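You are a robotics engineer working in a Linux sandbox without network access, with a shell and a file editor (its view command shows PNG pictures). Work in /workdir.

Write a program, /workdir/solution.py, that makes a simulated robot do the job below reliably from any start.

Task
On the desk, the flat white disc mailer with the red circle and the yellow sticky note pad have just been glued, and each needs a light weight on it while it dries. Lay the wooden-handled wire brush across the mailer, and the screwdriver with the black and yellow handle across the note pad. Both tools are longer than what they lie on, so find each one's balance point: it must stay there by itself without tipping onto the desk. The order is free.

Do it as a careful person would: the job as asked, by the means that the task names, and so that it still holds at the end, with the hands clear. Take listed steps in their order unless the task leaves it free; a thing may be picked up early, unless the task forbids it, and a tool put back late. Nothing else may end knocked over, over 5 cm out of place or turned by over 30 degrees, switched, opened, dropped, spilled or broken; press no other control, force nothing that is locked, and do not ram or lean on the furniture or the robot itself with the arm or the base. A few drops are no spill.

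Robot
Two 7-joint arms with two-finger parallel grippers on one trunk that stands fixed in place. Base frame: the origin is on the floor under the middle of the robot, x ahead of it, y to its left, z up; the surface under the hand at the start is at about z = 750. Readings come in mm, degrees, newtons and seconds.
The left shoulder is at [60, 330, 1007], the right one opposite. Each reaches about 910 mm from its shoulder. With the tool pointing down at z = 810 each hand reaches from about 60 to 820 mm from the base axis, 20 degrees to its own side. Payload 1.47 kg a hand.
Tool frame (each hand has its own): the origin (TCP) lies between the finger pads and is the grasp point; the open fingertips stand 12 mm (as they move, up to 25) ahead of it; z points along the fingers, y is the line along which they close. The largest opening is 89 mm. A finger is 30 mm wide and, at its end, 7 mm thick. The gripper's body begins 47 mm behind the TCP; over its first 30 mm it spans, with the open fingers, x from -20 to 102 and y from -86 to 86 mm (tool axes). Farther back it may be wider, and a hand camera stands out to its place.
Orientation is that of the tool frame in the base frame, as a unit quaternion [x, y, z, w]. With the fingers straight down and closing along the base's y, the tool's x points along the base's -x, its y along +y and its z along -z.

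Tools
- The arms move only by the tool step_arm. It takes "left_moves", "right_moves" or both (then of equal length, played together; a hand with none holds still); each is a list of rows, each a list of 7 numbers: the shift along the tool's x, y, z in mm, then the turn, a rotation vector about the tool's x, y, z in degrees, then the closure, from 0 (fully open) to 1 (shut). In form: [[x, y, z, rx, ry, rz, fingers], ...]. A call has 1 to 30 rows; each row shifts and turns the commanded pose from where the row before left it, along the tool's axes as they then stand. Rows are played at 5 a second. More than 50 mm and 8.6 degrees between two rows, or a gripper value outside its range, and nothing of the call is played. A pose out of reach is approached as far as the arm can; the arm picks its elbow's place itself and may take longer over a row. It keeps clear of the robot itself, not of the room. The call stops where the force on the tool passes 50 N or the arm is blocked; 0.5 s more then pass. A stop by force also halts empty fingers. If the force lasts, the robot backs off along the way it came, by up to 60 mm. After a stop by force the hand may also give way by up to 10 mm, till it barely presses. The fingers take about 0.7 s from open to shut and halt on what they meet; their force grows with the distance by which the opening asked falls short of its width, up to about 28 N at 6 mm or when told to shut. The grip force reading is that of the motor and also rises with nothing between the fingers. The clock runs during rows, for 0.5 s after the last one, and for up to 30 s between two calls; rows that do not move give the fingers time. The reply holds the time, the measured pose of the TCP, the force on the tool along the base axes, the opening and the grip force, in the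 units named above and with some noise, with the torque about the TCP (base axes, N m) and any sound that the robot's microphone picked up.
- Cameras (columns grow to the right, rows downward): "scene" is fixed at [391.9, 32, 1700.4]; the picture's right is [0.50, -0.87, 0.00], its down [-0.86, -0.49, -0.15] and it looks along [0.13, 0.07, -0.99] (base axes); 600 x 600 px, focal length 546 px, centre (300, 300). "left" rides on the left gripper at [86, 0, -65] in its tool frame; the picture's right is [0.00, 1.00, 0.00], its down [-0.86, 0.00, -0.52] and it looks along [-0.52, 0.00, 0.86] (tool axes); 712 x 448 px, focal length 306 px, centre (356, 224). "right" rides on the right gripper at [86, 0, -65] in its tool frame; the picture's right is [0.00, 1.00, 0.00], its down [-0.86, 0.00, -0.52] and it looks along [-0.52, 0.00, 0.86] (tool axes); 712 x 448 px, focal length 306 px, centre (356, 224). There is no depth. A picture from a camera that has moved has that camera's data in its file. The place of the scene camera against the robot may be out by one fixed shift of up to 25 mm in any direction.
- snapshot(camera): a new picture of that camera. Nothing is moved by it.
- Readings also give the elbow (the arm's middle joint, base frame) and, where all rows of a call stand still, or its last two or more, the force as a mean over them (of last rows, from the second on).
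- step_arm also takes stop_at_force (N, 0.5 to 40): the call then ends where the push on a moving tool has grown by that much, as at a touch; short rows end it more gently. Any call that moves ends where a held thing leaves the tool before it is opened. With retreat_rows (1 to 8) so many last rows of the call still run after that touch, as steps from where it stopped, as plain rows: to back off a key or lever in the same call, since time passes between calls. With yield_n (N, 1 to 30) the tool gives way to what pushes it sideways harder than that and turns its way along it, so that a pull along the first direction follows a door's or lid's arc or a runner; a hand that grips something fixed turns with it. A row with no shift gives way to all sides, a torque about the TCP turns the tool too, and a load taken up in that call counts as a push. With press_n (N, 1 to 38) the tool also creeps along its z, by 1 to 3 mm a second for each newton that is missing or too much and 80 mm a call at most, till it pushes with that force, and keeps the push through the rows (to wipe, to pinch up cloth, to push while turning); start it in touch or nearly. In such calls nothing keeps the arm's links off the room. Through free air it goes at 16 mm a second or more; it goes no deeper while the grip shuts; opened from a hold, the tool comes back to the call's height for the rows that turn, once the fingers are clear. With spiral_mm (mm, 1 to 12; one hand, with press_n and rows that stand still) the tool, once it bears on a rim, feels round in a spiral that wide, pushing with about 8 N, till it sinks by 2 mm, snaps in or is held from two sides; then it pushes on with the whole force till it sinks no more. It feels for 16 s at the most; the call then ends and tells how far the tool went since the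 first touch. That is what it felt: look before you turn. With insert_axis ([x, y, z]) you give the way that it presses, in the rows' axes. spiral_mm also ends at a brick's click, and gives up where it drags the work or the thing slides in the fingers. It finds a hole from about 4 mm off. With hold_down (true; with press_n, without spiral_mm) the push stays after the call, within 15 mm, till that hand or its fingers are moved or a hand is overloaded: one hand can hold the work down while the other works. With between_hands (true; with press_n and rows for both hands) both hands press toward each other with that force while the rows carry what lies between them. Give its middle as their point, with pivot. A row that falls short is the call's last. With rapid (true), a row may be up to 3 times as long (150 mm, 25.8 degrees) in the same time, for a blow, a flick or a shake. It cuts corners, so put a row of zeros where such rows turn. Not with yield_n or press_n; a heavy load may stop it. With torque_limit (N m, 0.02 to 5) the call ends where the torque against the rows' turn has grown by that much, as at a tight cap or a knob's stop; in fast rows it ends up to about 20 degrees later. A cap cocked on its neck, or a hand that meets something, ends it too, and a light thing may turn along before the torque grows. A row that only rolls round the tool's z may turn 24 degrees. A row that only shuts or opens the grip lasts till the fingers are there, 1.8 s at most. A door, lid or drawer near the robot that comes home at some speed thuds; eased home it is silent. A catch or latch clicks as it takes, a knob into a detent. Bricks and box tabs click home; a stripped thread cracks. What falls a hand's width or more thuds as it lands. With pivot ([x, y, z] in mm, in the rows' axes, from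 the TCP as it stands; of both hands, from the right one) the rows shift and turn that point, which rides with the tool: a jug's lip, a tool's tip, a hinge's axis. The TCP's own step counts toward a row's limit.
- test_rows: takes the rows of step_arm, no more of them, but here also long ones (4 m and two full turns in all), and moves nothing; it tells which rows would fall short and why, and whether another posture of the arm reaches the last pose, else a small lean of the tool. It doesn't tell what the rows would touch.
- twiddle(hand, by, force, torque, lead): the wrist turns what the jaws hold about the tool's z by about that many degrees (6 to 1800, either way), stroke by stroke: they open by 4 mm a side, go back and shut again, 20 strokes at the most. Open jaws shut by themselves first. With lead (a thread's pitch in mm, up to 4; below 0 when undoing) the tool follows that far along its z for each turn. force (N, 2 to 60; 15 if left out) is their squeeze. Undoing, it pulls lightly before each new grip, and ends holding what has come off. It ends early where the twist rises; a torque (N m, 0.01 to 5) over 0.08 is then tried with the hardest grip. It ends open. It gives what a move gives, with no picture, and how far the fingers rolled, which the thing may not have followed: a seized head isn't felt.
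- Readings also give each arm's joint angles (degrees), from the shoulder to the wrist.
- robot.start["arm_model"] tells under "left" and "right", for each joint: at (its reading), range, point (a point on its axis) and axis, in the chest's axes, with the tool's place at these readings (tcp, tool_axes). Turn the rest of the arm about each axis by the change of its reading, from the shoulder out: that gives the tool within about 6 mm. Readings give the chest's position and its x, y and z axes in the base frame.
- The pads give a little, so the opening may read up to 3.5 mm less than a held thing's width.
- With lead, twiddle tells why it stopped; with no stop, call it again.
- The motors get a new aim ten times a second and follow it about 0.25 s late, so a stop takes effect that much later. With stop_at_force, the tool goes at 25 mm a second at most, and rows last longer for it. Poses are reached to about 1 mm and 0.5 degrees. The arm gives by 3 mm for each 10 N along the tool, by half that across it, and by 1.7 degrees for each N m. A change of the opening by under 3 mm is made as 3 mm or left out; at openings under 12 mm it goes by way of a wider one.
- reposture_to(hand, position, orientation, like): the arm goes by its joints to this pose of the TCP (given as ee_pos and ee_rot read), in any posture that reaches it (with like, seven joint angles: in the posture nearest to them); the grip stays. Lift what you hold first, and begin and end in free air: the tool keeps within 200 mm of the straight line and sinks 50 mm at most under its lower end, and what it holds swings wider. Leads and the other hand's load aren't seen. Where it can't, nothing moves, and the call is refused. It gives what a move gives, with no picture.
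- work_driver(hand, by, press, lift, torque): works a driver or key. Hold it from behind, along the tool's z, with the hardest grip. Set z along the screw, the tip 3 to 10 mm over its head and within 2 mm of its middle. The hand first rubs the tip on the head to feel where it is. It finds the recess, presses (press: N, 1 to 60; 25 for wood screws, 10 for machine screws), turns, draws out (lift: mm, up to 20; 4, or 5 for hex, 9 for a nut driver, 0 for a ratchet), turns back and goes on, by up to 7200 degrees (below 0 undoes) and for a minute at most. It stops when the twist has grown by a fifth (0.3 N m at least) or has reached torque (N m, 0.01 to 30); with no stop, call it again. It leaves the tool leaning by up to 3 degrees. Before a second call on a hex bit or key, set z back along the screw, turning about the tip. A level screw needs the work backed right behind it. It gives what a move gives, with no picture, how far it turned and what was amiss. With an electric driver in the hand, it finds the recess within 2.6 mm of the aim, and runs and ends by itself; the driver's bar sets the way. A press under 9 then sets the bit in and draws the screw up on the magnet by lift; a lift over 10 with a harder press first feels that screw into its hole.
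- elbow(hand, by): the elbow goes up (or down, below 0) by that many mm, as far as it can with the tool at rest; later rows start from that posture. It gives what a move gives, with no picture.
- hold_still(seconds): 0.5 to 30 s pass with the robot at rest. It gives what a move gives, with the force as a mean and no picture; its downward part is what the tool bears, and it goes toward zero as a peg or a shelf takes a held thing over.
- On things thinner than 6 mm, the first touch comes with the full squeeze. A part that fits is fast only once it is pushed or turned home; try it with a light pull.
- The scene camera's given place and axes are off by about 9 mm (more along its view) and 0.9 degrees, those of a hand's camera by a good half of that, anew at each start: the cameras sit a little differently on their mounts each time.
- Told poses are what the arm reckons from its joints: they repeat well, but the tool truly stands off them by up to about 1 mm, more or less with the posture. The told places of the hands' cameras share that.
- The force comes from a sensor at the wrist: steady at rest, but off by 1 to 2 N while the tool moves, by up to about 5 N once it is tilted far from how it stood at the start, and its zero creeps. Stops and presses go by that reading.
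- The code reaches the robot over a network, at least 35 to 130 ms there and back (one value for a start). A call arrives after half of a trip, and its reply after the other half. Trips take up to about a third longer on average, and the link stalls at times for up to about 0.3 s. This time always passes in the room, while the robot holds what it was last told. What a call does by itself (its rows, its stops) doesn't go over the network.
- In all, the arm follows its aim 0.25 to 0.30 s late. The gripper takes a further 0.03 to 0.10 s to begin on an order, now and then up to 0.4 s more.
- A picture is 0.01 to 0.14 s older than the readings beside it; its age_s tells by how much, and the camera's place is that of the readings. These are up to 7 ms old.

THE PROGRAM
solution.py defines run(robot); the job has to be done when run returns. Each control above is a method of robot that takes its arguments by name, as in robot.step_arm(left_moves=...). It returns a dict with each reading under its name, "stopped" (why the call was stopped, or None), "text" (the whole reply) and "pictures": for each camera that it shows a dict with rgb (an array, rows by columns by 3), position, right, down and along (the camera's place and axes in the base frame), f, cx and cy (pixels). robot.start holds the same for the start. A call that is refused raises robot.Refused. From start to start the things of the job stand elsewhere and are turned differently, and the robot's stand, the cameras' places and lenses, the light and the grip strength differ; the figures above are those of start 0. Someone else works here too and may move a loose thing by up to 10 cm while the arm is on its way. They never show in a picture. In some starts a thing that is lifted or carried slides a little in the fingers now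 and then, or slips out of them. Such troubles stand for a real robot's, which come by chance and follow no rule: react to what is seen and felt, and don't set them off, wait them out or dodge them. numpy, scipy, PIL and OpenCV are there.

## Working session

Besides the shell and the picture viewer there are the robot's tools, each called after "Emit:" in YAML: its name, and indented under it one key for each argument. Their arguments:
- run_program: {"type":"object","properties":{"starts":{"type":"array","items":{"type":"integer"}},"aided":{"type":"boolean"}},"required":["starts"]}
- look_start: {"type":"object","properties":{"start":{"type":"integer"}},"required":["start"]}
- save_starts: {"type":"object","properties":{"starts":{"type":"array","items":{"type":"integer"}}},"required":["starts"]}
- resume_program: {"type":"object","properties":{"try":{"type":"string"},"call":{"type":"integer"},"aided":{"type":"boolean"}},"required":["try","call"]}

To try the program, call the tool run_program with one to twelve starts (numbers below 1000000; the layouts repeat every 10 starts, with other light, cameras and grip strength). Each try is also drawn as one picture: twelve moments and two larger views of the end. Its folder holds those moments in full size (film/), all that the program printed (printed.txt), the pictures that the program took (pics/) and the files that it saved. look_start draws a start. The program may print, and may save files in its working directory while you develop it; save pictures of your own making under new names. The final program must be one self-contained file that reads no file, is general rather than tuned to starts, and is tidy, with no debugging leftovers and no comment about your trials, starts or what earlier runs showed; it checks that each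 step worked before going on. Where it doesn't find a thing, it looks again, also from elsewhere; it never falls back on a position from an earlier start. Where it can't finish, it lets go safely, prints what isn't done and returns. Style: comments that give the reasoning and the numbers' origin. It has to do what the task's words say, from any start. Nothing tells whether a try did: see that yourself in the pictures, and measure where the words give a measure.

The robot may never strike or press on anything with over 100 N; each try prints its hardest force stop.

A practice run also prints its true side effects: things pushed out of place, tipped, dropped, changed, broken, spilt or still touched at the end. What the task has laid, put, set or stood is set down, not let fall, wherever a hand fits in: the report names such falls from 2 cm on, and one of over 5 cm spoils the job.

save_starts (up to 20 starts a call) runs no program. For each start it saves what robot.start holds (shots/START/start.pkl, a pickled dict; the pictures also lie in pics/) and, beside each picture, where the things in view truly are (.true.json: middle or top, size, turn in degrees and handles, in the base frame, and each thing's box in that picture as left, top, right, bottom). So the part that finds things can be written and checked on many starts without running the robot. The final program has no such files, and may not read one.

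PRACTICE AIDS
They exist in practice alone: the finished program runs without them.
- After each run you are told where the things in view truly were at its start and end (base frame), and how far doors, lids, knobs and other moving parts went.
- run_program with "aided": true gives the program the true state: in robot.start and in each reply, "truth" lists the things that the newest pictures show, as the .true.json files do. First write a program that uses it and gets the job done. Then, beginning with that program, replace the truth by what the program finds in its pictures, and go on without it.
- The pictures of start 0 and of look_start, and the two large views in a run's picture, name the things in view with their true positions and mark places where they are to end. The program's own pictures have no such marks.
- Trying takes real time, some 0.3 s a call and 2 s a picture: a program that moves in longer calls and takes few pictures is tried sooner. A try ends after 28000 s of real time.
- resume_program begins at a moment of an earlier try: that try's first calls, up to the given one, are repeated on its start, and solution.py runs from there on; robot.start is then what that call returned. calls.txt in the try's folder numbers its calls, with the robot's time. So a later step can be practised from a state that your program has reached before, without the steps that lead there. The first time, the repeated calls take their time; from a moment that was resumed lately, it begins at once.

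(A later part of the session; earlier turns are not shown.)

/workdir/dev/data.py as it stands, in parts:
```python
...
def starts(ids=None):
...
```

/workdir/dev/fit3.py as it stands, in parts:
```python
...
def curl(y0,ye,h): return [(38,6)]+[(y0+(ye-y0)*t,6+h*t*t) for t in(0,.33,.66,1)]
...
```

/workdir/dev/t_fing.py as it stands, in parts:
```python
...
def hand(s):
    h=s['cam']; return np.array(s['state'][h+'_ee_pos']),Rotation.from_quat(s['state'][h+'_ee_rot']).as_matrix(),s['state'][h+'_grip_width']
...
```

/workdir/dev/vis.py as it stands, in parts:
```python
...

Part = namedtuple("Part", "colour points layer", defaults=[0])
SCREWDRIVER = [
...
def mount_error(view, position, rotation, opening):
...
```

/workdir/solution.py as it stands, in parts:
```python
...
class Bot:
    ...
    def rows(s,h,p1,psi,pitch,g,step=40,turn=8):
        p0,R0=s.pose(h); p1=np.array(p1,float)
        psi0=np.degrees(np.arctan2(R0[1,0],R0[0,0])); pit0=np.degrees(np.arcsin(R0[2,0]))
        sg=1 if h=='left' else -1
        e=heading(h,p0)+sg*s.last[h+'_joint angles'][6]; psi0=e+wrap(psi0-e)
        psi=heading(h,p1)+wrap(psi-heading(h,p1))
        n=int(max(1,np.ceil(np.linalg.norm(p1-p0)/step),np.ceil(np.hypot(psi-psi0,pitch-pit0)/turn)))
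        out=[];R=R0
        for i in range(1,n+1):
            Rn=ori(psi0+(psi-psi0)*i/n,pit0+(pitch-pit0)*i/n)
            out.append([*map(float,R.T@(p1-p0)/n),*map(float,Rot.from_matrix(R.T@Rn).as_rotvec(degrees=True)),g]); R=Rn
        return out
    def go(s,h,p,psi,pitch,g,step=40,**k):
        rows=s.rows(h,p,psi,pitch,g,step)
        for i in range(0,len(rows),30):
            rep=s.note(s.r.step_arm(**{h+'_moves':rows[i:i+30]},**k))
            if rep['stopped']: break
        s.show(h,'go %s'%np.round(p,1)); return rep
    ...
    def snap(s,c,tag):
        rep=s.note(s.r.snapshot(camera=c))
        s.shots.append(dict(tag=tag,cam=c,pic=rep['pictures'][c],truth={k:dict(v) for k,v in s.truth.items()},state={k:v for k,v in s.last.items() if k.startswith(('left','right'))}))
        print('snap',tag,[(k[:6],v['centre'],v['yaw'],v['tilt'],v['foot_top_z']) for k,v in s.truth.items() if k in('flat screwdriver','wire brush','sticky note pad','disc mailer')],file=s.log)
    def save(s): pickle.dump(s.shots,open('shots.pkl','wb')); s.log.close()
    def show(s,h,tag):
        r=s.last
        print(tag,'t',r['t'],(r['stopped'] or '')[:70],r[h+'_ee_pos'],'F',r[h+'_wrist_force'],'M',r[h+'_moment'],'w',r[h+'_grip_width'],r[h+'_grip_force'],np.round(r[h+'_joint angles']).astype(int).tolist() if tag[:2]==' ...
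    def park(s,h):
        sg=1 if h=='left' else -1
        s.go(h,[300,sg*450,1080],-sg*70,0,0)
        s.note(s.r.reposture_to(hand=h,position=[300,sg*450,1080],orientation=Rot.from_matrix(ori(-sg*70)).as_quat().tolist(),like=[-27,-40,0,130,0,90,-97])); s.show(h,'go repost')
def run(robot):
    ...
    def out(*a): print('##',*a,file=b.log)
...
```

```bash
cd /workdir
cat > dev/main.py <<'EOF'
"""Lay the screwdriver across the sticky note pad and the wire brush across the disc mailer.

Each thing is a small 3-D model whose outline is fitted to the pictures: the scene camera tells
roughly where it is, a hand camera exactly. A tool is gripped near its balance point, carried
low, set down by touch with that point over its base, and looked at again once it is free.
Things may be moved or slip, so each is looked at just before the hand commits to it, and a job
that goes wrong begins anew from what is then seen.

Lengths are in mm, angles in degrees, forces in N; places are in the base frame unless noted.
"""
from collections import namedtuple
from dataclasses import dataclass, replace
from itertools import product

import cv2
import numpy as np
from scipy.spatial.transform import Rotation

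DESK = 750.0
WORK_AREA = ((240, -560), (960, 330))  # corners of the part of the desk that the hands reach
UP = np.array([0.0, 0.0, 1.0])
OPEN = 89.0  # the fingers' largest opening
SIDES = {"left": 1, "right": -1}


class Trouble(Exception):
    """A step did not work; the job has to be looked at anew."""


def rot_z(degrees):
    c, s = np.cos(np.radians(degrees)), np.sin(np.radians(degrees))
    return np.array([[c, -s, 0], [s, c, 0], [0, 0, 1]])


def rot_y(degrees):
    c, s = np.cos(np.radians(degrees)), np.sin(np.radians(degrees))
    return np.array([[c, 0, s], [0, 1, 0], [-s, 0, c]])


def wrap(degrees):
    return (degrees + 180) % 360 - 180


def ramp(x, zero, one):
    return np.clip((x - zero) / (one - zero), 0, 1)


def grid(*reaches):
    """All combinations of nine even steps within each of the reaches."""
    steps = np.meshgrid(*[np.linspace(-reach, reach, 9) for reach in reaches])
    return np.stack(steps, -1).reshape(-1, len(reaches))


# ---------------------------------------------------------------------------------------------
# Models. Sizes are measured on the things. A model's origin is under its middle, z is up, and a
# tool's x runs from its handle to its working end.

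# A convex piece. One without colour only takes up room; a higher layer is drawn over a lower.
Part = namedtuple("Part", "colour points layer", defaults=[0])


@dataclass(eq=False)
class Shape:
    name: str
    parts: list
    twins: tuple = (0,)        # turns about `middle` that only its exact outline tells apart
    middle: tuple = (0, 0, 0)  # the middle of what shows well in a picture
    top: float = 0             # of a base: the height of the face that bears the tool
    balance: float = 0         # of a tool: the x at which it tips over an edge
    grips: tuple = ()          # of a tool: (x, width) of places with parallel sides
    grip_height: float = 0     # of a tool: the TCP's height over its underside


def box(xs, ys, zs):
    return np.array(list(product(xs, ys, zs)), float)


def circle(radius):
    angles = np.radians(np.arange(0, 360, 15))
    return radius * np.c_[np.cos(angles), np.sin(angles)]


def oval_bar(*profile):
    """A piece of the screwdriver from (x, half width) pairs; it is 31 high where 33 wide."""
    return np.array([(x, y, 15.5 + 0.93 * z) for x, radius in profile for y, z in circle(radius)])


def wooden_bar(*profile):
    """A piece of the brush from (x, half width) pairs: 14 thick, bevelled, on 26 mm bristles."""
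    section = ((2, 26), (0, 28), (0, 37), (3, 40))
    return np.vstack([box([x], (bevel - half, half - bevel), [z])
                      for x, half in profile for bevel, z in section])


def on_its_side(brush, side):
    """The brush as it may lie after a fall; its 14 mm handle is then the place to hold it."""
    roll = Rotation.from_euler("x", 90 * side, degrees=True)
    parts = [Part(part.colour or "black", roll.apply(part.points - 33 * UP) + 15 * UP)
             for part in brush.parts]
    return replace(brush, parts=parts, grips=((-20, 14), (-55, 14)), grip_height=29)


# The steel shaft outweighs most of the handle, so the screwdriver balances at its collar. The
# fingertips stand 23 mm ahead of the TCP: at a height of 29 they clear the desk by 6.
SCREWDRIVER = Shape("screwdriver", [
    Part("yellow", oval_bar((-107, 4), (-105.5, 8), (-103, 12), (-99, 15), (-94, 16.5), (-89, 16.5))),
    Part("black", oval_bar((-89, 16.5), (-45, 16), (-35, 14.5), (-22, 12.5))),
    Part("yellow", oval_bar((-22, 12.5), (-5, 13), (0, 11.5), (3, 7))),
    Part(None, oval_bar((3, 3), (107, 3)))],
    twins=(0, 180), middle=(-52, 0, 0), balance=-12, grips=((-42, 33),), grip_height=29)

# The brush stands on its bristles, and their steel draws its balance point into the head.
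BRUSH = Shape("wire brush", [
    Part("wood", wooden_bar((-133, 4), (-129, 9), (-122, 11.5), (-60, 10.5), (-8, 9))),
    Part("wood", wooden_bar((-8, 9), (15, 14.5), (22, 15), (119, 15), (128, 11.5), (133, 5))),
    Part(None, box((12, 122), (-11, 11), (0, 26)), -1)],
    twins=(0, 180), balance=35, grips=((35, 30), (-25, 21), (-55, 21), (-85, 22)), grip_height=42)
FALLEN_BRUSHES = [on_its_side(BRUSH, side) for side in (1, -1)]

MAILER = Shape("disc mailer", [
    Part("white", box((-75, 75), (-75, 75), (0, 12))),
    Part("white", box((-75, 75), (-75, 75), [12]), 1),
    Part("red", np.array([(25 + x, y, 12) for x, y in circle(32)]), 2)], top=12)

# The pad's top sheet, as (y, z): stuck down along +y, and curled up stiffly toward -y.
SHEET = ((38, 6), (-2, 6), (-13, 7.3), (-25, 11.3), (-36, 18))
PAD = Shape("note pad", [Part("paper", box((-38, 38), (-38, 38), (0, 6)))] + [
    Part("paper", np.array([(x, y, z) for x in (-38, 38) for y, z in strip], float), 1)
    for strip in zip(SHEET, SHEET[1:])], twins=(0, 90, 180, 270), top=6)

# The mixer is only an obstacle. Its red stripe locates the body with its knobs, and the plugs.
MIXER = Shape("mixer", [
    Part("red", box((-7, 7), (-114, 114), [45]), 1),
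    Part(None, box((-144, 61), (-118, 118), (0, 55))),
    Part(None, box((15, 110), (-100, 112), (0, 140)))])

JOBS = ((SCREWDRIVER, PAD), (BRUSH, MAILER))


@dataclass(eq=False)
class Thing:
    """A shape at a place, and how well (0 to 1) a picture bears that out."""
    shape: Shape
    position: np.ndarray
    yaw: float
    score: float = 0.0

    @classmethod
    def pinned(cls, shape, local, place, yaw):
        """The shape with its own point `local` at `place`."""
        return cls(shape, place - rot_z(yaw) @ local, yaw)

    def at(self, local):
        return self.position + np.asarray(local, float) @ rot_z(self.yaw).T

    def local(self, place):
        return (place - self.position) @ rot_z(self.yaw)

    def balance_point(self):
        return self.at((self.shape.balance, 0, 0))

    def parts(self):
        return [part._replace(points=self.at(part.points)) for part in self.shape.parts]


def finger_parts(position, rotation, opening):
    """Both fingers: 30 x 7 mm plates with round corners, and the links behind them."""
    tip = np.interp(opening, (0, 33, 67, OPEN), (24, 23, 18, 12))  # they swing forward to shut
    parts = []
    for side in (-1, 1):
        def span(near, far):
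            return side * (opening / 2 + np.array([near, far]))
        plate = np.vstack([box((-x, x), span(0, 7), [tip - z])
                           for x, z in ((11, 0), (13.8, 1.2), (15, 4), (15, 44))])
        rib = box((-10, 10), span(5, 14), (tip - 12, tip - 60))
        link = box((-14, 14), span(0, 45), (tip - 38, tip - 70))
        parts += [Part(colour, position + points @ rotation.T)
                  for colour, points in (("black", plate), (None, rib), (None, link))]
    return parts


# ---------------------------------------------------------------------------------------------
# Seeing

# Ranges of log(red / green), of log(green / blue) and of green. The ratios don't depend on the
# light's strength, and the ranges leave room for a camera's colour cast.
COLOURS = {
    "paper": ((-0.08, 0.11), (0.30, 0.75), (45, 255)),
    "white": ((-0.06, 0.16), (-0.05, 0.19), (80, 255)),
    "red": ((0.45, 2.0), (-0.12, 0.12), (5, 255)),
    "yellow": ((0.10, 0.30), (0.58, 1.5), (45, 255)),
    "black": ((-0.03, 0.18), (0.0, 0.20), (10, 130)),
    "wood": ((0.20, 0.37), (0.26, 0.48), (60, 255))}

# Scores: a thing in plain view reaches 0.4 to 0.7, grain and glare on the desk stay near 0.1.
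FOUND, PLAIN = 0.25, 0.45


def grown(mask, radius):
    return cv2.dilate(mask, cv2.getStructuringElement(cv2.MORPH_ELLIPSE, (2 * radius + 1,) * 2))


def sample(image, pixels):
    return cv2.remap(image, np.float32(pixels), None, cv2.INTER_LINEAR)


class View:
    """A picture with its camera. `clear` is 1 where nothing known stands in the way."""

    def __init__(self, picture, shift=0.0):
        self.position = np.asarray(picture["position"], float) + shift
        self.axes = np.array([picture[key] for key in ("right", "down", "along")], float)
        self.f = picture["f"]
        self.centre = np.array([picture["cx"], picture["cy"]]) - 0.5
        self.rgb = cv2.GaussianBlur(np.float32(picture["rgb"]), (0, 0), 0.8)
        # Edges are judged against the brightness around them, so that they count in shade too.
        self.light = cv2.blur(cv2.dilate(self.rgb.max(2), np.ones((11, 11))), (5, 5))
        self.clear = np.ones(self.rgb.shape[:2], np.float32)
        self.likenesses = {}

    def project(self, points):
        local = (points - self.position) @ self.axes.T
        return self.centre + self.f * local[..., :2] / np.maximum(local[..., 2:], 5)

    def scale(self, point):
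        """Pixels per mm at that point."""
        return self.f / np.linalg.norm(point - self.position)

    def hull(self, points):
        pixels = np.float32(self.project(points))
        order = cv2.convexHull(pixels, returnPoints=False)[:, 0]
        return points[order], pixels[order]

    def mask(self, parts):
        mask = np.zeros(self.clear.shape, np.uint8)
        for part in parts:
            cv2.fillConvexPoly(mask, np.int32(np.round(self.hull(part.points)[1])), 1)
        return mask

    def hide(self, parts):
        self.clear[grown(self.mask(parts), 4) > 0] = 0

    def likeness(self, colour):
        """For each pixel, how well (0 to 1) it matches the colour."""
        if colour not in self.likenesses:
            (a0, a1), (b0, b1), (g0, g1) = COLOURS[colour]
            logs, green = np.log(self.rgb + 10), self.rgb[..., 1]
            a, b = logs[..., 0] - logs[..., 1], logs[..., 1] - logs[..., 2]
            # Overexposure pales every colour, and turns the pad plain white.
            washed = ramp(green, 190, 245)
            a0, b0 = a0 - 0.15 * washed, b0 - (0.3 if colour == "paper" else 0.15) * washed
            self.likenesses[colour] = np.float32(
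                ramp(a, a0 - 0.08, a0) * ramp(a, a1 + 0.08, a1)
                * ramp(b, b0 - 0.1, b0) * ramp(b, b1 + 0.1, b1)
                * ramp(green, 0.6 * g0, g0) * ramp(green, 1.3 * g1, g1))
        return self.likenesses[colour]

    def contrast(self, pixels, offsets):
        """The change of colour across each pixel, as a share of the brightness there."""
        step = sample(self.rgb, pixels + offsets) - sample(self.rgb, pixels - offsets)
        return np.abs(step).mean(-1) / (sample(self.light, pixels) + 25)


def outline(view, parts, spacing=3.0):
    """Points on the parts' visible outline, with their outward normals in the picture."""
    hulls = [view.hull(part.points) for part in parts]
    points, normals, colours = [], [], []
    for part, (corners, pixels) in zip(parts, hulls):
        if part.colour is None:
            continue
        covers = [hull[1] for other, hull in zip(parts, hulls)
                  if other is not part and other.layer >= part.layer]
        sides, drawn = np.roll(corners, -1, 0) - corners, np.roll(pixels, -1, 0) - pixels
        lengths = np.linalg.norm(sides, axis=1)
        ends = np.cumsum(lengths)
        along = np.arange(spacing / 2, ends[-1], spacing)
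        k = np.searchsorted(ends, along)
        spots = corners[k] + sides[k] * (1 - (ends[k] - along) / lengths[k])[:, None]
        outward = drawn[k, ::-1] * (1, -1) / (np.linalg.norm(drawn[k], axis=1)[:, None] + 1e-9)
        for spot, normal, beside in zip(spots, outward, view.project(spots) + outward):
            if all(cv2.pointPolygonTest(cover, beside.tolist(), False) < 0 for cover in covers):
                points.append(spot)
                normals.append(normal)
                colours.append(part.colour)
    return np.array(points), np.array(normals), np.array(colours)


def edge_evidence(view, points, normals, colours, span):
    """For rows of outline points: how much each lies on an edge that runs its way and has its
    colour inside, and whether it can be seen at all."""
    pixels, across = view.project(points), span * normals
    along = across[:, ::-1] * (1, -1)
    strength = np.maximum(view.contrast(pixels, across) - view.contrast(pixels, along) / 2, 0)
    strength /= strength + 0.15  # saturates, so that a few harsh edges can't outvote the rest
    inner, outer = pixels - across - normals, pixels + across + normals
    for colour in set(colours):
        own, likeness = colours == colour, view.likeness(colour)
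        strength[:, own] *= ((0.4 + 0.6 * sample(likeness, inner[:, own]))
                             * (1 - 0.3 * sample(likeness, outer[:, own])))
    seen = sample(view.clear, inner) * sample(view.clear, outer) > 0.99
    return strength * seen, seen


def agreement(view, thing):
    """How well the thing's outline and colours agree with the picture, from 0 to 1."""
    parts = thing.parts()
    points, normals, colours = outline(view, parts)
    span = max(1.5, view.scale(thing.position))
    strength, seen = edge_evidence(view, points[None], normals, colours, span)
    edges = strength.sum() / max(seen.sum(), 0.4 * seen.size)  # a mere glimpse proves little
    shares, covered = [], view.clear == 0
    for colour in dict.fromkeys(part.colour for part in reversed(parts) if part.colour):
        area = (view.mask([part for part in parts if part.colour == colour]) > 0) & ~covered
        covered |= area
        if area.sum() > 20:
            shares.append(view.likeness(colour)[area].mean())
    return float(edges * np.mean(shares)) if shares else 0.0


def refine(view, thing):
    """Shift and turn the thing, in ever finer steps, till its outline lies on the picture's edges."""
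    radius = max(np.abs(part.points).max() for part in thing.shape.parts if part.colour)
    for reach in (6, 2.5, 0.8):
        steps = grid(reach, reach, np.degrees(reach / radius))
        turns = Rotation.from_euler("z", steps[:, 2:], degrees=True).as_matrix()
        places = thing.position + steps * (1, 1, 0)
        points, normals, colours = outline(view, thing.parts())
        moved = (points - thing.position) @ turns.transpose(0, 2, 1) + places[:, None]
        span = max(1.2, 0.3 * reach * view.scale(thing.position))
        strength, seen = edge_evidence(view, moved, normals, colours, span)
        # Hidden points count as middling, and of equal fits the nearest wins.
        best = np.argmax(np.where(seen, strength, 0.25).mean(1) - 1e-4 * np.abs(steps).sum(1))
        thing = Thing(thing.shape, places[best], wrap(thing.yaw + steps[best, 2]))
    return replace(thing, score=agreement(view, thing))


def rough_matches(view, shape, area, floor, count=3, cell=3.0):
    """The places in the area where the shape's colours, seen from above, match best."""
    parts = [part for part in shape.parts if part.colour]
    corners = np.vstack([part.points for part in parts])
    half = int(np.linalg.norm(corners[:, :2], axis=1).max() / cell) + 6
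    xs, ys = (np.arange(low - half * cell, high + half * cell, cell) for low, high in zip(*area))
    heights = np.full((len(ys), len(xs)), floor + corners[:, 2].mean())
    pixels = view.project(np.stack([*np.meshgrid(xs, ys), heights], -1))
    colours = list(dict.fromkeys(part.colour for part in parts))
    # What can't be seen is 0, between a match (0.6) and a mismatch (-0.4).
    plans = [sample((view.likeness(colour) - 0.4) * view.clear, pixels) for colour in colours]
    yaws = np.arange(0.0, 90 if shape is PAD else 360, 6)
    scores = np.zeros((len(yaws), len(ys), len(xs)), np.float32)
    for score, yaw in zip(scores, yaws):
        labels = np.zeros((2 * half + 1,) * 2, np.uint8)
        for part in parts:
            cells = np.int32(np.round((part.points @ rot_z(yaw).T)[:, :2] / cell + half))
            cv2.fillConvexPoly(labels, cv2.convexHull(cells), colours.index(part.colour) + 1)
        for label, (colour, plan) in enumerate(zip(colours, plans), 1):
            inside = np.float32(labels == label)
            around = grown(inside, 4) - inside
            kernel = inside / inside.sum() - around / around.sum()
            weight = 0.4 if colour == "black" else 1  # black says little on a dark desk
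            score += weight * cv2.filter2D(plan, -1, kernel, borderType=cv2.BORDER_CONSTANT)
    scores = scores[:, half:-half, half:-half]
    best = scores.max(0)
    for _ in range(count):
        row, column = np.unravel_index(best.argmax(), best.shape)
        place = np.array([xs[column + half], ys[row + half], floor])
        yield Thing(shape, place, yaws[scores[:, row, column].argmax()])
        cv2.circle(best, (int(column), int(row)), int(40 / cell), -9, -1)


def twins(thing):
    middle = thing.shape.middle
    return [Thing.pinned(thing.shape, middle, thing.at(middle), thing.yaw + turn)
            for turn in thing.shape.twins]


def find(view, shape, hint=None):
    """The best fit of the shape, or None. With a hint, only the desk around that is searched:
    100 mm that it may have been moved, and 40 for the cameras' errors."""
    area = (hint.position[:2] - 140, hint.position[:2] + 140) if hint else WORK_AREA
    floor = hint.position[2] if hint else DESK

    def fits(roughs):
        return [refine(view, twin) for rough in roughs for twin in twins(rough)]

    found = fits(rough_matches(view, shape, area, floor)) + fits([hint] if hint else [])
    if shape is BRUSH and max(fit.score for fit in found) < PLAIN:
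        for fallen in FALLEN_BRUSHES:
            found += fits(rough_matches(view, fallen, area, floor, count=1))
    best = max(found, key=lambda fit: fit.score)
    if shape is MIXER:
        best.yaw = wrap(2 * best.yaw) / 2  # the stripe looks the same both ways; the knobs face us
    return best if best.score > FOUND else None


# ---------------------------------------------------------------------------------------------
# Planning

class Pose(namedtuple("Pose", "position turn lean")):
    """A hand that points down. `turn` is the direction of its camera's side; `lean` tips the
    fingers toward that side, about the line along which they close."""

    def rotation(self):
        return rot_z(self.turn) @ rot_y(-self.lean) @ np.diag([1, -1, -1])

    def shifted(self, shift):
        return self._replace(position=self.position + shift)

    def at_height(self, z):
        return self.shifted((z - self.position[2]) * UP)


class Grasp(namedtuple("Grasp", "hand x width flip lean")):
    """A hold across a tool at its `x`; `flip` is 180 with the camera on the handle's side."""

    def pose(self, tool):
        return Pose(tool.at((self.x, 0, tool.shape.grip_height)), tool.yaw + self.flip, self.lean)


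# Where a tool could be laid, the height of its underside on the way there, and what that costs.
Rest = namedtuple("Rest", "tool height cost")

HOVER = 50  # over a grasp: the fingertips clear the tool, and the camera sees all around it


def shoulder(hand):
    return np.array([60, 330 * SIDES[hand], 1007.0])


def heading(hand, position):
    x, y, _ = position - shoulder(hand)
    return np.degrees(np.arctan2(y, x))


def twist(hand, pose):
    """About what the last joint reads: 0 with the camera away from the shoulder, ends at 175."""
    return wrap(pose.turn - heading(hand, pose.position))


def spare_reach(hand, pose):
    """How far the arm is from full stretch. By the arm's model the wrist joint lies 247 mm behind
    the TCP and 76 toward the shoulder, and at most 649 from the shoulder."""
    axis = pose.rotation()[:, 2]
    flange = pose.position - 247 * axis - shoulder(hand)
    outward = flange - (flange @ axis) * axis
    return 649 - np.linalg.norm(flange - 76 * outward / np.linalg.norm(outward))


def within_reach(hand, pose):
    """A pose to look from, drawn toward the shoulder as far as need be."""
    inward = -rot_z(heading(hand, pose.position))[:, 0]
    while spare_reach(hand, pose) < 20:
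        pose = pose.shifted(10 * inward)
    return pose


def gap(points, part):
    """The least distance, seen from above, of the points from the part; below 0 inside it."""
    hull = cv2.convexHull(np.float32(part.points[:, :2]))
    return -max(cv2.pointPolygonTest(hull, point, True) for point in points[:, :2].tolist())


def footprint(shape):
    """Points round a tool, about 15 mm apart."""
    points = []
    for part in shape.parts:
        hull = cv2.approxPolyDP(cv2.convexHull(np.float32(part.points[:, :2])), 1.0, True)[:, 0]
        for a, b in zip(hull, np.roll(hull, -1, 0)):
            points.extend(np.linspace(a, b, int(np.linalg.norm(b - a) / 15) + 1, endpoint=False))
    return np.c_[points, np.zeros(len(points))]


def slant_on_pad(tool, pad):
    """By how much the screwdriver's tip is turned toward the curl, from lying alongside it."""
    return np.degrees(np.arcsin(np.sin(np.radians(pad.yaw - tool.yaw))))


def is_over(tool, base):
    return np.abs(base.local(tool.balance_point())[:2]).max() < base.shape.parts[0].points.max()


def lies_well(tool, base):
    """Whether the tool's balance point is well inside the base's flat face, clear of any curl."""
    x, y, _ = base.local(tool.balance_point())
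    if base.shape is PAD:
        return abs(x) < 26 and 0 < y < 28 and -24 < slant_on_pad(tool, base) < 50
    return max(abs(x), abs(y)) < 40


def places_on(base, shape):
    """Ways to lay the tool across its base, each with a cost."""
    if base.shape is MAILER:
        for yaw in range(0, 360, 10):
            yield Thing.pinned(shape, (shape.balance, 0, 0), base.at(MAILER.top * UP), yaw), 0
        return
    # On the curl the handle would roll or tip onto the desk, so it goes alongside, down the
    # middle of the flat strip (y from -14 to 38). The thin shaft can be turned farther toward the
    # curl than the thick butt. Only the handle bears, and it ends 15 mm past the balance point,
    # so that point goes 6 mm past the pad's middle; up to 14 more either way still leave it 18
    # from the edge.
    for slant, end, slide in product((-15, -5, 5, 15, 25, 35, 42), (1, -1), (0, -7, 7, -14, 14)):
        yaw = base.yaw + 90 - end * (90 + slant)
        spot = base.at((slide, 13 + abs(slant) / 14, PAD.top))
        cost = ((slant - 10) / 7) ** 2 + (slide / 3) ** 2
        yield Thing.pinned(shape, (shape.balance - 6, 0, 0), spot, yaw), cost


def rests(tool, base, others):
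    """Where the tool can be laid: on its base or, as a last resort, on the desk on the way there,
    where another grasp or the other hand can take it over."""
    way = (base.position - tool.balance_point()) * (1, 1, 0)
    foot = np.array([*tool.position[:2], DESK])
    places = list(places_on(base, tool.shape))
    places += [(Thing(tool.shape, foot + share * way, tool.yaw), 600 - 200 * share)
               for share in (0, 0.15, 0.3, 0.45, 0.6)]
    rim = footprint(tool.shape)
    around = [part for other in others for part in other.parts()]
    for place, cost in places:
        obstacles = around if is_over(place, base) else around + base.parts()
        room = min((gap(place.at(rim), part) for part in obstacles), default=np.inf)
        cost += 0.5 * np.clip(18 - room, 0, 60) ** 2  # touching costs 160, 12 mm overlap 450
        # Carried 13 mm over whatever it passes, a tool that slips falls no farther than it must.
        swept = np.vstack([Thing(tool.shape, tool.position + t * (place.position - tool.position),
                                 tool.yaw + t * wrap(place.yaw - tool.yaw)).at(rim[::2])
                           for t in np.linspace(0, 1, 9)])
        height = 13 + max([DESK + MAILER.top] + [part.points[:, 2].max() for part in around + base.parts()
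                                                 if gap(swept, part) < 25])
        yield Rest(place, height, cost + 0.5 * (height - DESK) + 0.08 * abs(wrap(place.yaw - tool.yaw)))


def strain(grasp, tool, tall_parts):
    """What it costs the arm to hold the tool there and to hover over it; infinite if it can't."""
    pose = grasp.pose(tool)
    spare = spare_reach(grasp.hand, pose.shifted(HOVER * UP))
    wrist = abs(twist(grasp.hand, pose))
    if spare < 8 or wrist > 145:
        return np.inf
    body = pose.position + box((-20, 40, 102), (-75, 0, 75), [0]) @ rot_z(pose.turn).T
    crowding = sum(max(0, 10 - gap(body, part)) for part in tall_parts)
    return max(0, 25 - spare) + 0.3 * max(0, wrist - 90) + 2 * crowding


def all_grasps(tool):
    """A lean lengthens the reach; beyond 24 degrees the wrist would come down to the high desk."""
    return [Grasp(hand, x, width, flip, lean) for hand, (x, width), flip, lean
            in product(SIDES, tool.shape.grips, (0, 180), (0, 8, 16, 24))]


def choose(tool, base, others, grasps):
    """The cheapest pair of a grasp and a place to lay the tool."""
    tall_parts = [part for other in others for part in other.parts()
                  if part.points[:, 2].max() > DESK + 70]  # the gripper's body begins at 76
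    options = sorted(rests(tool, base, others), key=lambda rest: rest.cost)
    best, least = None, np.inf
    for grasp in grasps:
        # Held away from its balance point, a tool pries at the fingers.
        lever = abs(grasp.x - tool.shape.balance)
        picking = strain(grasp, tool, tall_parts) + 0.04 * grasp.lean ** 2 + 0.3 * lever
        start = grasp.pose(tool)
        for rest in options:
            if picking + rest.cost >= least:
                break
            end = grasp.pose(rest.tool)
            swing = heading(grasp.hand, end.position) - heading(grasp.hand, start.position)
            if abs(twist(grasp.hand, end) - twist(grasp.hand, start) + swing) > 180:
                continue  # the wrist would have to turn the tool the long way round
            cost = picking + rest.cost + strain(grasp, rest.tool, tall_parts)
            if cost < least:
                best, least = (grasp, rest), cost
    if best is None:
        raise Trouble(f"the {tool.shape.name} is out of reach")
    return best


# ---------------------------------------------------------------------------------------------
# Moving

# A touch: well above the 1 to 2 N by which the force reading is off while the hand moves.
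TOUCH = 4.0


class Arm:
    """One arm with its fingers and its camera."""

    def __init__(self, robot, hand):
        self.robot, self.hand, self.readings = robot, hand, robot.start
        self.opening = OPEN
        self.mount_error = np.zeros(3)
        self.parked = False
        side = SIDES[hand]
        # Parked, the arm is out of the scene camera's view of the desk and its own camera faces
        # the floor. It comes in through `gate`, well above and beside the high desk on the left
        # (top at z = 955). The joint angles are those of the postures with the elbow on top.
        self.home = Pose(np.array([280.0, 450 * side, 1080]), -60 * side, 0), (-29, -43, 0, 134, 0, 89, -89)
        self.gate = Pose(np.array([470.0, 100 * side, 1030]), -29 * side, 0), (29, 0, 0, 108, 0, 72, 0)

    def read(self, name):
        return self.readings[f"{self.hand}_{name}"]

    def frame(self):
        return np.array(self.read("ee_pos"), float), Rotation.from_quat(self.read("ee_rot")).as_matrix()

    def pose(self):
        """The measured pose, its turn counted the way the last joint is wound."""
        position, rotation = self.frame()
        x, y, z = rotation[:, 0]
        wound = heading(self.hand, position) + SIDES[self.hand] * self.read("joint angles")[6]
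        return Pose(position, wound + wrap(np.degrees(np.arctan2(y, x)) - wound), np.degrees(np.arcsin(z)))

    def holds(self):
        return self.opening == 0 and self.read("grip_width") > 8

    def play(self, steps, **limits):
        """Play rows of any number at the present opening; tell why they stopped, if they did."""
        rows = [[*map(float, step), 1 - self.opening / OPEN] for step in steps]
        for first in range(0, len(rows), 30):
            self.readings = self.robot.step_arm(**{f"{self.hand}_moves": rows[first:first + 30]}, **limits)
            if self.readings["stopped"]:
                return self.readings["stopped"]
        return None

    def steps_to(self, goal, pace):
        """A straight way at `pace` mm a row, and two still rows in which the arm catches up."""
        start, rotation = self.pose(), self.frame()[1]
        way = goal.position - start.position
        turn = heading(self.hand, goal.position) + twist(self.hand, goal) - start.turn
        lean = goal.lean - start.lean
        count = int(max(np.linalg.norm(way) / pace, np.hypot(turn, lean) / min(7, 2 + pace / 6))) + 1
        steps = []
        for share in np.arange(1, count + 1) / count:
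            after = Pose(None, start.turn + share * turn, start.lean + share * lean).rotation()
            spin = Rotation.from_matrix(rotation.T @ after).as_rotvec(degrees=True)
            steps.append([*(way / count) @ rotation, *spin])
            rotation = after
        return steps + [[0] * 6] * 2

    def move(self, goal, pace=35):
        if self.parked:
            self.reposture(*self.gate)
            self.parked = False
        stopped = self.play(self.steps_to(goal, pace))
        if stopped or np.linalg.norm(self.pose().position - goal.position) > 6:
            raise Trouble(f"the {self.hand} hand did not arrive ({stopped or 'out of reach'})")

    def lower(self, goal, pace):
        """Go down until a touch or the goal; tell how far above the goal that left the hand."""
        self.play(self.steps_to(goal, pace), stop_at_force=TOUCH)
        return self.pose().position[2] - goal.position[2]

    def grip(self, opening):
        self.opening = opening
        self.play([[0] * 6] * 2)

    def reposture(self, pose, joints):
        orientation = Rotation.from_matrix(pose.rotation()).as_quat()
        self.readings = self.robot.reposture_to(hand=self.hand, position=pose.position.tolist(),
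                                                orientation=orientation.tolist(), like=list(joints))
        if self.readings["stopped"]:
            raise Trouble(f"the {self.hand} arm was stopped ({self.readings['stopped']})")

    def rise(self, height):
        """Go straight up to that height, or as nearly straight as the reach allows."""
        pose = self.pose()
        if pose.position[2] < height - 5:
            self.play(self.steps_to(within_reach(self.hand, pose.at_height(height)), 25))

    def park(self):
        if not self.parked:
            self.rise(DESK + 200)
            self.opening = OPEN
            self.play(self.steps_to(self.gate[0], 35))
            self.reposture(*self.home)
            self.parked = True

    def prepare(self):
        """Park from the start pose, and find where the camera really sits."""
        self.rise(self.home[0].position[2])
        self.reposture(*self.home)
        self.parked = True
        self.measure_mount()

    def look(self):
        picture = self.robot.snapshot(camera=self.hand)["pictures"][self.hand]
        position, rotation = self.frame()
        view = View(picture, rotation @ self.mount_error)
        view.hide(finger_parts(position, rotation, self.read("grip_width")))
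        return view

    def measure_mount(self):
        """The camera sits some 5 mm off its told place. Find the shift that puts the fingers'
        outlines where the picture shows them."""
        view, (position, rotation) = self.look(), self.frame()
        axes = rot_y(45)  # rows: two across the line of sight to the fingertips, one along it
        best = 0.4  # fingers against a plain ground fit with 0.5 or more
        for guess in product((-8, 0, 8), (-8, 0, 8), [0]):
            error = guess @ axes
            for reach, span in ((4, 3), (1.5, 1.5), (0.5, 1.2)):
                fingers = finger_parts(position - rotation @ error, rotation, self.read("grip_width"))
                points, normals, _ = outline(view, fingers, 1.5)
                steps = grid(reach, reach, 3 * reach) @ axes
                pixels = view.project(points - (steps @ rotation.T)[:, None])
                fits = np.tanh(5 * view.contrast(pixels, span * normals)).mean(1)
                error = error + steps[fits.argmax()]
            if fits.max() > best:
                best, self.mount_error = fits.max(), error


# ---------------------------------------------------------------------------------------------
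# The job

LOOK_HEIGHT = DESK + 220  # the fingers stay above the high desk and the mixer's leads
LOOK_LEAN = 20            # turns the slanted hand camera to look nearly straight down


class Worker:
    def __init__(self, robot):
        self.robot = robot
        self.arms = {hand: Arm(robot, hand) for hand in SIDES}
        self.known = {}  # by name, where each thing was last seen

    def note(self, thing):
        if thing:
            self.known[thing.shape.name] = thing
        return thing

    def others(self, *things):
        names = [thing.shape.name for thing in things]
        return [thing for name, thing in self.known.items() if name not in names]

    def use(self, hand):
        """That arm, with the other one out of its way."""
        for arm in self.arms.values():
            if arm.hand != hand:
                arm.park()
        return self.arms[hand]

    def scene(self):
        return View(self.robot.snapshot(camera="scene")["pictures"]["scene"])

    def search(self, view, shapes):
        """Note those of the shapes that the view shows. Each one found is then blanked out, so
        that it neither spoils the fit of what it lies on nor passes for something else."""
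        for shape in shapes:
            thing = self.note(find(view, shape))
            if thing:
                view.hide(part for part in thing.parts() if part.colour)

    def survey(self):
        """Look over the desk with both arms out of the way."""
        for arm in self.arms.values():
            arm.park()
        self.known = {name: thing for name, thing in self.known.items() if thing.shape is MIXER}
        self.search(self.scene(), [SCREWDRIVER, BRUSH, MAILER, PAD] + [MIXER] * (not self.known))

    def look_down(self, arm, place, turn=None):
        turn = heading(arm.hand, place) if turn is None else turn
        arm.rise(DESK + 150)
        arm.opening = OPEN
        arm.move(within_reach(arm.hand, Pose(place, turn, LOOK_LEAN).at_height(LOOK_HEIGHT)))
        return arm.look()

    def inspect(self, hand, shape, turn=None):
        """Find the thing with a hand camera: where it was last seen, else all over the desk."""
        hint = self.known.get(shape.name)
        if hint:
            thing = find(self.look_down(self.use(hand), hint.at(shape.middle), turn), shape, hint)
            if thing:
                return self.note(thing)
        for y, x in product((-380, -130, 100), (400, 640)):
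            arm = self.use("left" if y > 0 else "right")
            hint = find(self.look_down(arm, np.array([x, y, DESK])), shape)
            thing = hint and find(self.look_down(arm, hint.at(shape.middle)), shape, hint)
            if thing:
                return self.note(thing)
        raise Trouble(f"the {shape.name} is nowhere to be seen")

    def inspect_mixer(self):
        """A tool may have to lie closer to the mixer than the scene camera can tell."""
        hint = self.known.get(MIXER.name)
        if hint:
            arm = self.use("left" if hint.position[1] > 0 else "right")
            self.note(find(self.look_down(arm, hint.at((-90, 0, 0)), 0), MIXER, hint))

    def find_curl(self, arm, pad):
        """Which of the pad's sides is curled shows only from close by and at a slant. Look from
        one side after another till one answer fits clearly best."""
        options, totals = twins(pad), np.zeros(4)
        for aside in (0, 70, -70):
            turn = heading(arm.hand, pad.position) + aside
            pose = within_reach(arm.hand, Pose(pad.position + rot_z(turn) @ (35, 0, 85), turn, 0))
            arm.move(pose)
            view = arm.look()
            if SCREWDRIVER.name in self.known:
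                view.hide(self.known[SCREWDRIVER.name].parts())
            options = [refine(view, option) for option in options]
            if max(option.score for option in options) < FOUND:
                raise Trouble("the note pad is no longer where it was")
            totals += [option.score for option in options]
            if np.diff(np.sort(totals))[-1] > 0.06:
                break
        return self.note(options[totals.argmax()])

    def settle(self, view, tool, base):
        """The tool's fit at the height of what it lies on: its base or the desk."""
        floor = DESK + (base.shape.top if is_over(tool, base) else 0)
        sight = tool.position - view.position
        place = tool.position + sight * (floor - tool.position[2]) / sight[2]
        return self.note(refine(view, replace(tool, position=place)))

    def pick_up(self, tool, base):
        """Grip the tool and tell how. Hover over it till a look finds it under the fingers."""
        grasp = None
        for _ in range(5):
            if grasp is None or np.isinf(strain(grasp, tool, [])):
                grasp, _ = choose(tool, base, self.others(tool, base), all_grasps(tool))
            arm, hover = self.use(grasp.hand), grasp.pose(tool).shifted(HOVER * UP)
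            if np.linalg.norm((arm.pose().position - hover.position)[:2]) > 150:
                self.look_down(arm, hover.position, hover.turn)
            arm.opening = grasp.width + 22
            arm.move(hover, pace=25)
            view = arm.look()
            seen = find(view, tool.shape, tool)
            if seen is None:
                raise Trouble(f"the {tool.shape.name} is no longer where it was")
            seen = self.settle(view, seen, base)
            shift = np.linalg.norm(grasp.pose(seen).position - grasp.pose(tool).position)
            turn, tool = abs(wrap(seen.yaw - tool.yaw)), seen
            if shift < 8 and turn < 5:
                break
            if shift > 20 or turn > 15:
                grasp = None
        else:
            raise Trouble(f"the {tool.shape.name} is seen in another place at every look")
        if arm.lower(grasp.pose(tool), pace=5) > 7:  # higher, the pads would miss its widest part
            raise Trouble(f"the fingers met something on the way down to the {tool.shape.name}")
        arm.grip(0)
        if abs(arm.read("grip_width") - grasp.width) > 5:
            raise Trouble(f"the fingers did not close on the {tool.shape.name} as planned")
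        return grasp, tool

    def carry(self, grasp, tool, goal, height):
        """Take the held tool to above the goal, its underside at that height; tell where it is."""
        arm = self.arms[grasp.hand]
        if height > tool.position[2] + 2:
            arm.move(grasp.pose(tool).shifted((height - tool.position[2]) * UP), pace=7)
        moved = replace(goal, position=np.array([*goal.position[:2], max(height, tool.position[2])]))
        arm.move(grasp.pose(moved), pace=16)
        if not arm.holds():
            raise Trouble(f"the {tool.shape.name} slipped out of the fingers")
        return moved

    def sight_base(self, arm, tool, base):
        """The base as the hand camera sees it past the held tool, or None."""
        view = arm.look()
        view.hide(tool.parts())
        seen = find(view, base.shape, base)
        if seen:
            # Half hidden, the pad may not show its curl: the side known so far gets a head start.
            fits = [refine(view, twin) for twin in twins(seen)]
            seen = max(fits, key=lambda fit: fit.score + 0.1 * (abs(wrap(fit.yaw - base.yaw)) < 45))
        return self.note(seen)

    def bring(self, grasp, tool, base):
        """Carry the tool till a look finds the base under it; tell where it is to lie."""
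        arm, origin = self.arms[grasp.hand], tool
        for _ in range(5):
            _, rest = choose(tool, base, self.others(tool, base), [grasp])
            tool = self.carry(grasp, tool, rest.tool, rest.height)
            if not is_over(rest.tool, base):
                return rest.tool
            seen = self.sight_base(arm, tool, base)
            if seen is None:
                # The hand may hide it, so step back, where the scene camera can see it too.
                tool = self.carry(grasp, tool, origin, rest.height)
                seen = find(self.scene(), base.shape, base) or self.sight_base(arm, tool, base)
                if seen is None:
                    break
                seen = min(twins(seen), key=lambda twin: abs(wrap(twin.yaw - base.yaw)))
            elif np.linalg.norm(seen.position - base.position) < 7 and abs(wrap(seen.yaw - base.yaw)) < 5:
                return Thing(tool.shape, seen.at(base.local(rest.tool.position)), rest.tool.yaw)
            base = seen
        self.carry(grasp, tool, origin, rest.height)
        return origin

    def let_go(self, arm):
        """Open by only 4 mm a side, since wider the fingers would meet the pad's curl, and rise."""
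        arm.grip(min(OPEN, arm.read("grip_width") + 8))
        arm.move(arm.pose().shifted(HOVER * UP), pace=8)

    def set_down(self, grasp, place):
        """Lower the tool till it bears, then let go. Aiming 4 mm too low ensures a touch; at
        1.2 mm a row the stop's delay adds no more than about 5 N."""
        arm, pose = self.arms[grasp.hand], grasp.pose(place)
        arm.lower(pose.at_height(min(arm.pose().position[2], pose.position[2] + 18)), pace=3)
        if arm.lower(pose.shifted(-4 * UP), pace=1.2) > 7:
            # An early touch: a tool that hangs askew is eased level by a second one.
            arm.lower(pose.shifted(-4 * UP), pace=1.2)
        self.note(place)
        self.let_go(arm)

    def verify(self, arm, tool_shape, base_shape):
        """Look whether the tool lies on its base by itself."""
        hint, base = self.known[tool_shape.name], self.known[base_shape.name]
        view = self.look_down(arm, hint.at(tool_shape.middle), arm.pose().turn)
        tool = find(view, tool_shape, hint)
        if tool:
            view.hide(tool.parts())
        base = self.note(find(view, base_shape, base) and refine(view, base))
        return bool(tool and base and base.score > FOUND and lies_well(self.settle(view, tool, base), base))

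    def lay(self, tool_shape, base_shape):
        """One go at one job, from a fresh survey; tells whether the tool then lies well."""
        for shape in (tool_shape, base_shape):
            if shape.name not in self.known:
                self.inspect(None, shape)
        tool, base = self.known[tool_shape.name], self.known[base_shape.name]
        grasp, _ = choose(tool, base, self.others(tool, base), all_grasps(tool))
        base = self.inspect(grasp.hand, base_shape)
        if base_shape is PAD:
            base = self.find_curl(self.use(grasp.hand), base)
        tool = self.inspect(grasp.hand, tool_shape, grasp.pose(tool).turn)
        if not lies_well(tool, base):
            grasp, tool = self.pick_up(tool, base)
            self.set_down(grasp, self.bring(grasp, tool, base))
        return self.verify(self.use(grasp.hand), tool_shape, base_shape)

    def free_hands(self):
        """After trouble: set down whatever is still held where it is, and get the fingers clear."""
        for arm in self.arms.values():
            if arm.holds():
                arm.lower(arm.pose().at_height(DESK + 25), pace=1.5)  # the fingertips just clear
                self.let_go(arm)
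            elif arm.opening == 0:
                arm.rise(DESK + 100)
                arm.grip(OPEN)

    def seems_laid(self, tool_shape, base_shape):
        tool, base = self.known.get(tool_shape.name), self.known.get(base_shape.name)
        return bool(tool and base and is_over(tool, base))

    def work(self):
        """Do the jobs, taking turns after a failure; tell which are left undone."""
        for arm in self.arms.values():
            arm.prepare()
        self.survey()
        self.inspect_mixer()
        undone = list(JOBS)
        for _ in range(10):
            job = undone.pop(0)
            try:
                if not self.lay(*job):
                    raise Trouble(f"the {job[0].name} does not lie well yet")
            except (Trouble, self.robot.Refused) as trouble:
                print(f"Looking again: {trouble}.")
                undone.append(job)
                self.free_hands()
            self.survey()
            undone += [job for job in JOBS if job not in undone and not self.seems_laid(*job)]
            if not undone:
                break
        return undone


def run(robot):
    undone = Worker(robot).work()
    for tool, base in JOBS:
        print(f"{'Not done' if (tool, base) in undone else 'Done'}: the {tool.name} across the {base.name}.")
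EOF
cat > dev/wrap.py <<'EOF'


# ======================= development logging =======================
import pickle as _pk, time as _tm, sys as _sys
_LOG=open('log.txt','w'); _T={}; _SHOTS=[]
_N={'screwdriver':'flat screwdriver','note pad':'sticky note pad','wire brush':'wire brush','disc mailer':'disc mailer'}
def _log(*a): print(*a,file=_LOG); _LOG.flush()
def _fmt(t):
    if t is None: return 'None'
    s=f'{t.shape.name}{"*" if t.shape in FALLEN_BRUSHES else ""} {t.position.round(1)} {t.yaw:.1f} s={t.score:.2f}'
    u=_T.get(_N.get(t.shape.name))
    if u: s+=f' ERR {((t.position-u["centre"])@rot_z(u["yaw"]))[:2].round(1)} {wrap(t.yaw-u["yaw"]):.1f} tilt {u["tilt"]}'
    return s
class _Proxy:
    def __init__(s,r): s.r=r; s.start=r.start; s.Refused=r.Refused; s.last=r.start; s.note(r.start)
    def note(s,rep):
        if 'left_ee_pos' in rep: s.last=rep
        t=rep.get('truth') or []
        for x in (t['things'] if isinstance(t,dict) else t): _T[x['name']]=x
    def __getattr__(s,n):
        def call(**k):
            rep=getattr(s.r,n)(**k); s.note(rep); f=_sys._getframe(1); st=[]
            while f and f.f_code.co_name not in('work','run'): st.append(f.f_code.co_name); f=f.f_back
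            tag='/'.join(x for x in st[::-1] if x not in('lay','play'))
            if n=='snapshot':
                _log('  snap',len(_SHOTS),k['camera'],tag)
                _SHOTS.append(dict(tag=tag,cam=k['camera'],pic=rep['pictures'][k['camera']],truth=dict(_T),state={a:v for a,v in s.last.items() if a.startswith(('left','right'))}))
            else:
                h=k.get('hand') or ('left' if 'left_moves' in k else 'right'); r=rep
                _log('   ',r['t'],h[0],tag,r[h+'_ee_pos'],'F',r[h+'_wrist_force'],'w',r[h+'_grip_width'],np.round(r[h+'_joint angles']).astype(int).tolist(),(r['stopped'] or '')[:110])
            return rep
        return call
def _spy(owner,name,fmt):
    f=getattr(owner,name) if owner else globals()[name]
    def g(*a,**k):
        t=_tm.process_time(); r=f(*a,**k); _log('#',name,fmt(r,*a),f'({_tm.process_time()-t:.1f}s)'); return r
    setattr(owner,name,g) if owner else globals().__setitem__(name,g)
_spy(None,'find',lambda r,v,s,*a:_fmt(r) if r else s.name+' None')
_spy(None,'choose',lambda r,*a:f'{tuple(r[0])} -> {r[1].tool.position.round()} {wrap(r[1].tool.yaw):.0f} h={r[1].height:.0f} cost={r[1].cost:.0f}'+(f' slant {slant_on_pad(r[1].tool,a[1]):.0f}' if a[1].shape is PAD else ''))
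_spy(Worker,'find_curl',lambda r,*a:_fmt(r)); _spy(Worker,'sight_base',lambda r,*a:_fmt(r))
_spy(None,'lies_well',lambda r,t,b:f'{r} {b.local(t.balance_point()).round(1)}')
_spy(Arm,'measure_mount',lambda r,a:f'{a.hand} {a.mount_error.round(1)}')
_run=run
def run(robot):
    try: _run(_Proxy(robot))
    finally: _pk.dump(_SHOTS,open('shots.pkl','wb'))
EOF
echo 'cat /workdir/dev/main.py /workdir/dev/wrap.py $1 > /workdir/solution.py' > dev/build.sh; sh dev/build.sh
cat > dev/t_plan.py <<'EOF'
import sys,time; sys.path.insert(0,'/workdir/dev')
from main import *; from data import *
SH={'screwdriver':SCREWDRIVER,'pad':PAD,'brush':BRUSH,'mailer':MAILER}
def layout(T):
    K={k:Thing(SH[k],np.array([*T[NAMES[k]]['centre'][:2],DESK]),T[NAMES[k]]['yaw']) for k in SH}
    K['mixer']=Thing(MIXER,np.array([*T['audio mixer mic level knob']['centre'][:2],DESK])+(122,-97,0),0); return K
if __name__=='__main__':
  for s in starts(range(10)):
    if s['cam']!='scene': continue
    K=layout(s['truth'])
    for a,b in(('screwdriver','pad'),('brush','mailer')):
        t0=time.process_time(); O=[v for k,v in K.items() if k not in(a,b)]; g,r=choose(K[a],K[b],O,all_grasps(K[a]))
        room=min(gap(r.tool.at(footprint(r.tool.shape)),p) for o in O for p in o.parts())
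        print(s['id'],a[:3],tuple(g),'turn %.0f h %.0f cost %.0f room %.0f'%(wrap(r.tool.yaw-K[a].yaw),r.height-DESK,r.cost,room),'slant %.0f'%slant_on_pad(r.tool,K[b]) if b=='pad' else '',K[b].local(r.tool.balance_point())[:2].round(),'%.1fs'%(time.process_time()-t0),end=' | '); K[a]=r.tool
    print()
EOF
python3 dev/t_plan.py
```

```text
0s scr ('left', -42, 33, 180, 0) turn 49 h 31 cost 20 room 59 slant 5 [-6. 13.] 0.3s | 0s bru ('left', 35, 30, 0, 8) turn 0 h 25 cost 12 room 77  [0. 0.] 0.2s | 
1s scr ('right', -42, 33, 0, 0) turn -13 h 31 cost 17 room 74 slant 5 [ 6. 13.] 0.3s | 1s bru ('right', 35, 30, 180, 8) turn 4 h 25 cost 13 room 57  [0. 0.] 0.2s | 
2s scr ('right', -42, 33, 180, 0) turn 84 h 31 cost 23 room 63 slant 15 [ 6. 13.] 0.2s | 2s bru ('left', -25, 21, 0, 16) turn -1 h 25 cost 13 room 84  [0. 0.] 0.1s | 
3s scr ('left', -42, 33, 180, 0) turn 50 h 31 cost 24 room 29 slant -5 [-6. 14.] 0.3s | 3s bru ('left', 35, 30, 0, 0) turn -1 h 25 cost 13 room 125  [0. 0.] 0.2s | 
4s scr ('right', -42, 33, 180, 0) turn 30 h 31 cost 18 room 70 slant 5 [-6. 13.] 0.2s | 4s bru ('left', 35, 30, 0, 16) turn 3 h 25 cost 13 room 133  [0. 0.] 0.1s | 
5s scr ('left', -42, 33, 0, 0) turn -17 h 31 cost 21 room 37 slant -5 [-6. 14.] 0.2s | 5s bru ('left', 35, 30, 0, 0) turn -14 h 25 cost 14 room 26  [0. 0.] 0.1s | 
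6s scr ('right', -42, 33, 0, 0) turn -156 h 68 cost 47 room 22 slant 15 [ 6. 13.] 0.2s | 6s bru ('left', 35, 30, 180, 0) turn -1 h 25 cost 13 room 127  [0. 0.] 0.1s | 
7s scr ('left', -42, 33, 180, 0) turn 38 h 31 cost 19 room 47 slant 15 [ 6. 13.] 0.2s | 7s bru ('left', 35, 30, 0, 8) turn -1 h 25 cost 13 room 98  [0. 0.] 0.1s | 
8s scr ('right', -42, 33, 180, 0) turn -60 h 31 cost 21 room 55 slant 15 [-6. 13.] 0.2s | 8s bru ('left', 35, 30, 0, 0) turn 0 h 25 cost 12 room 129  [0. 0.] 0.1s | 
9s scr ('right', -42, 33, 0, 0) turn -158 h 68 cost 68 room 17 slant 42 [ 4. 12.] 0.2s | 9s bru ('left', 35, 30, 180, 0) turn -1 h 25 cost 13 room 131  [0. 0.] 0.1s | 
```

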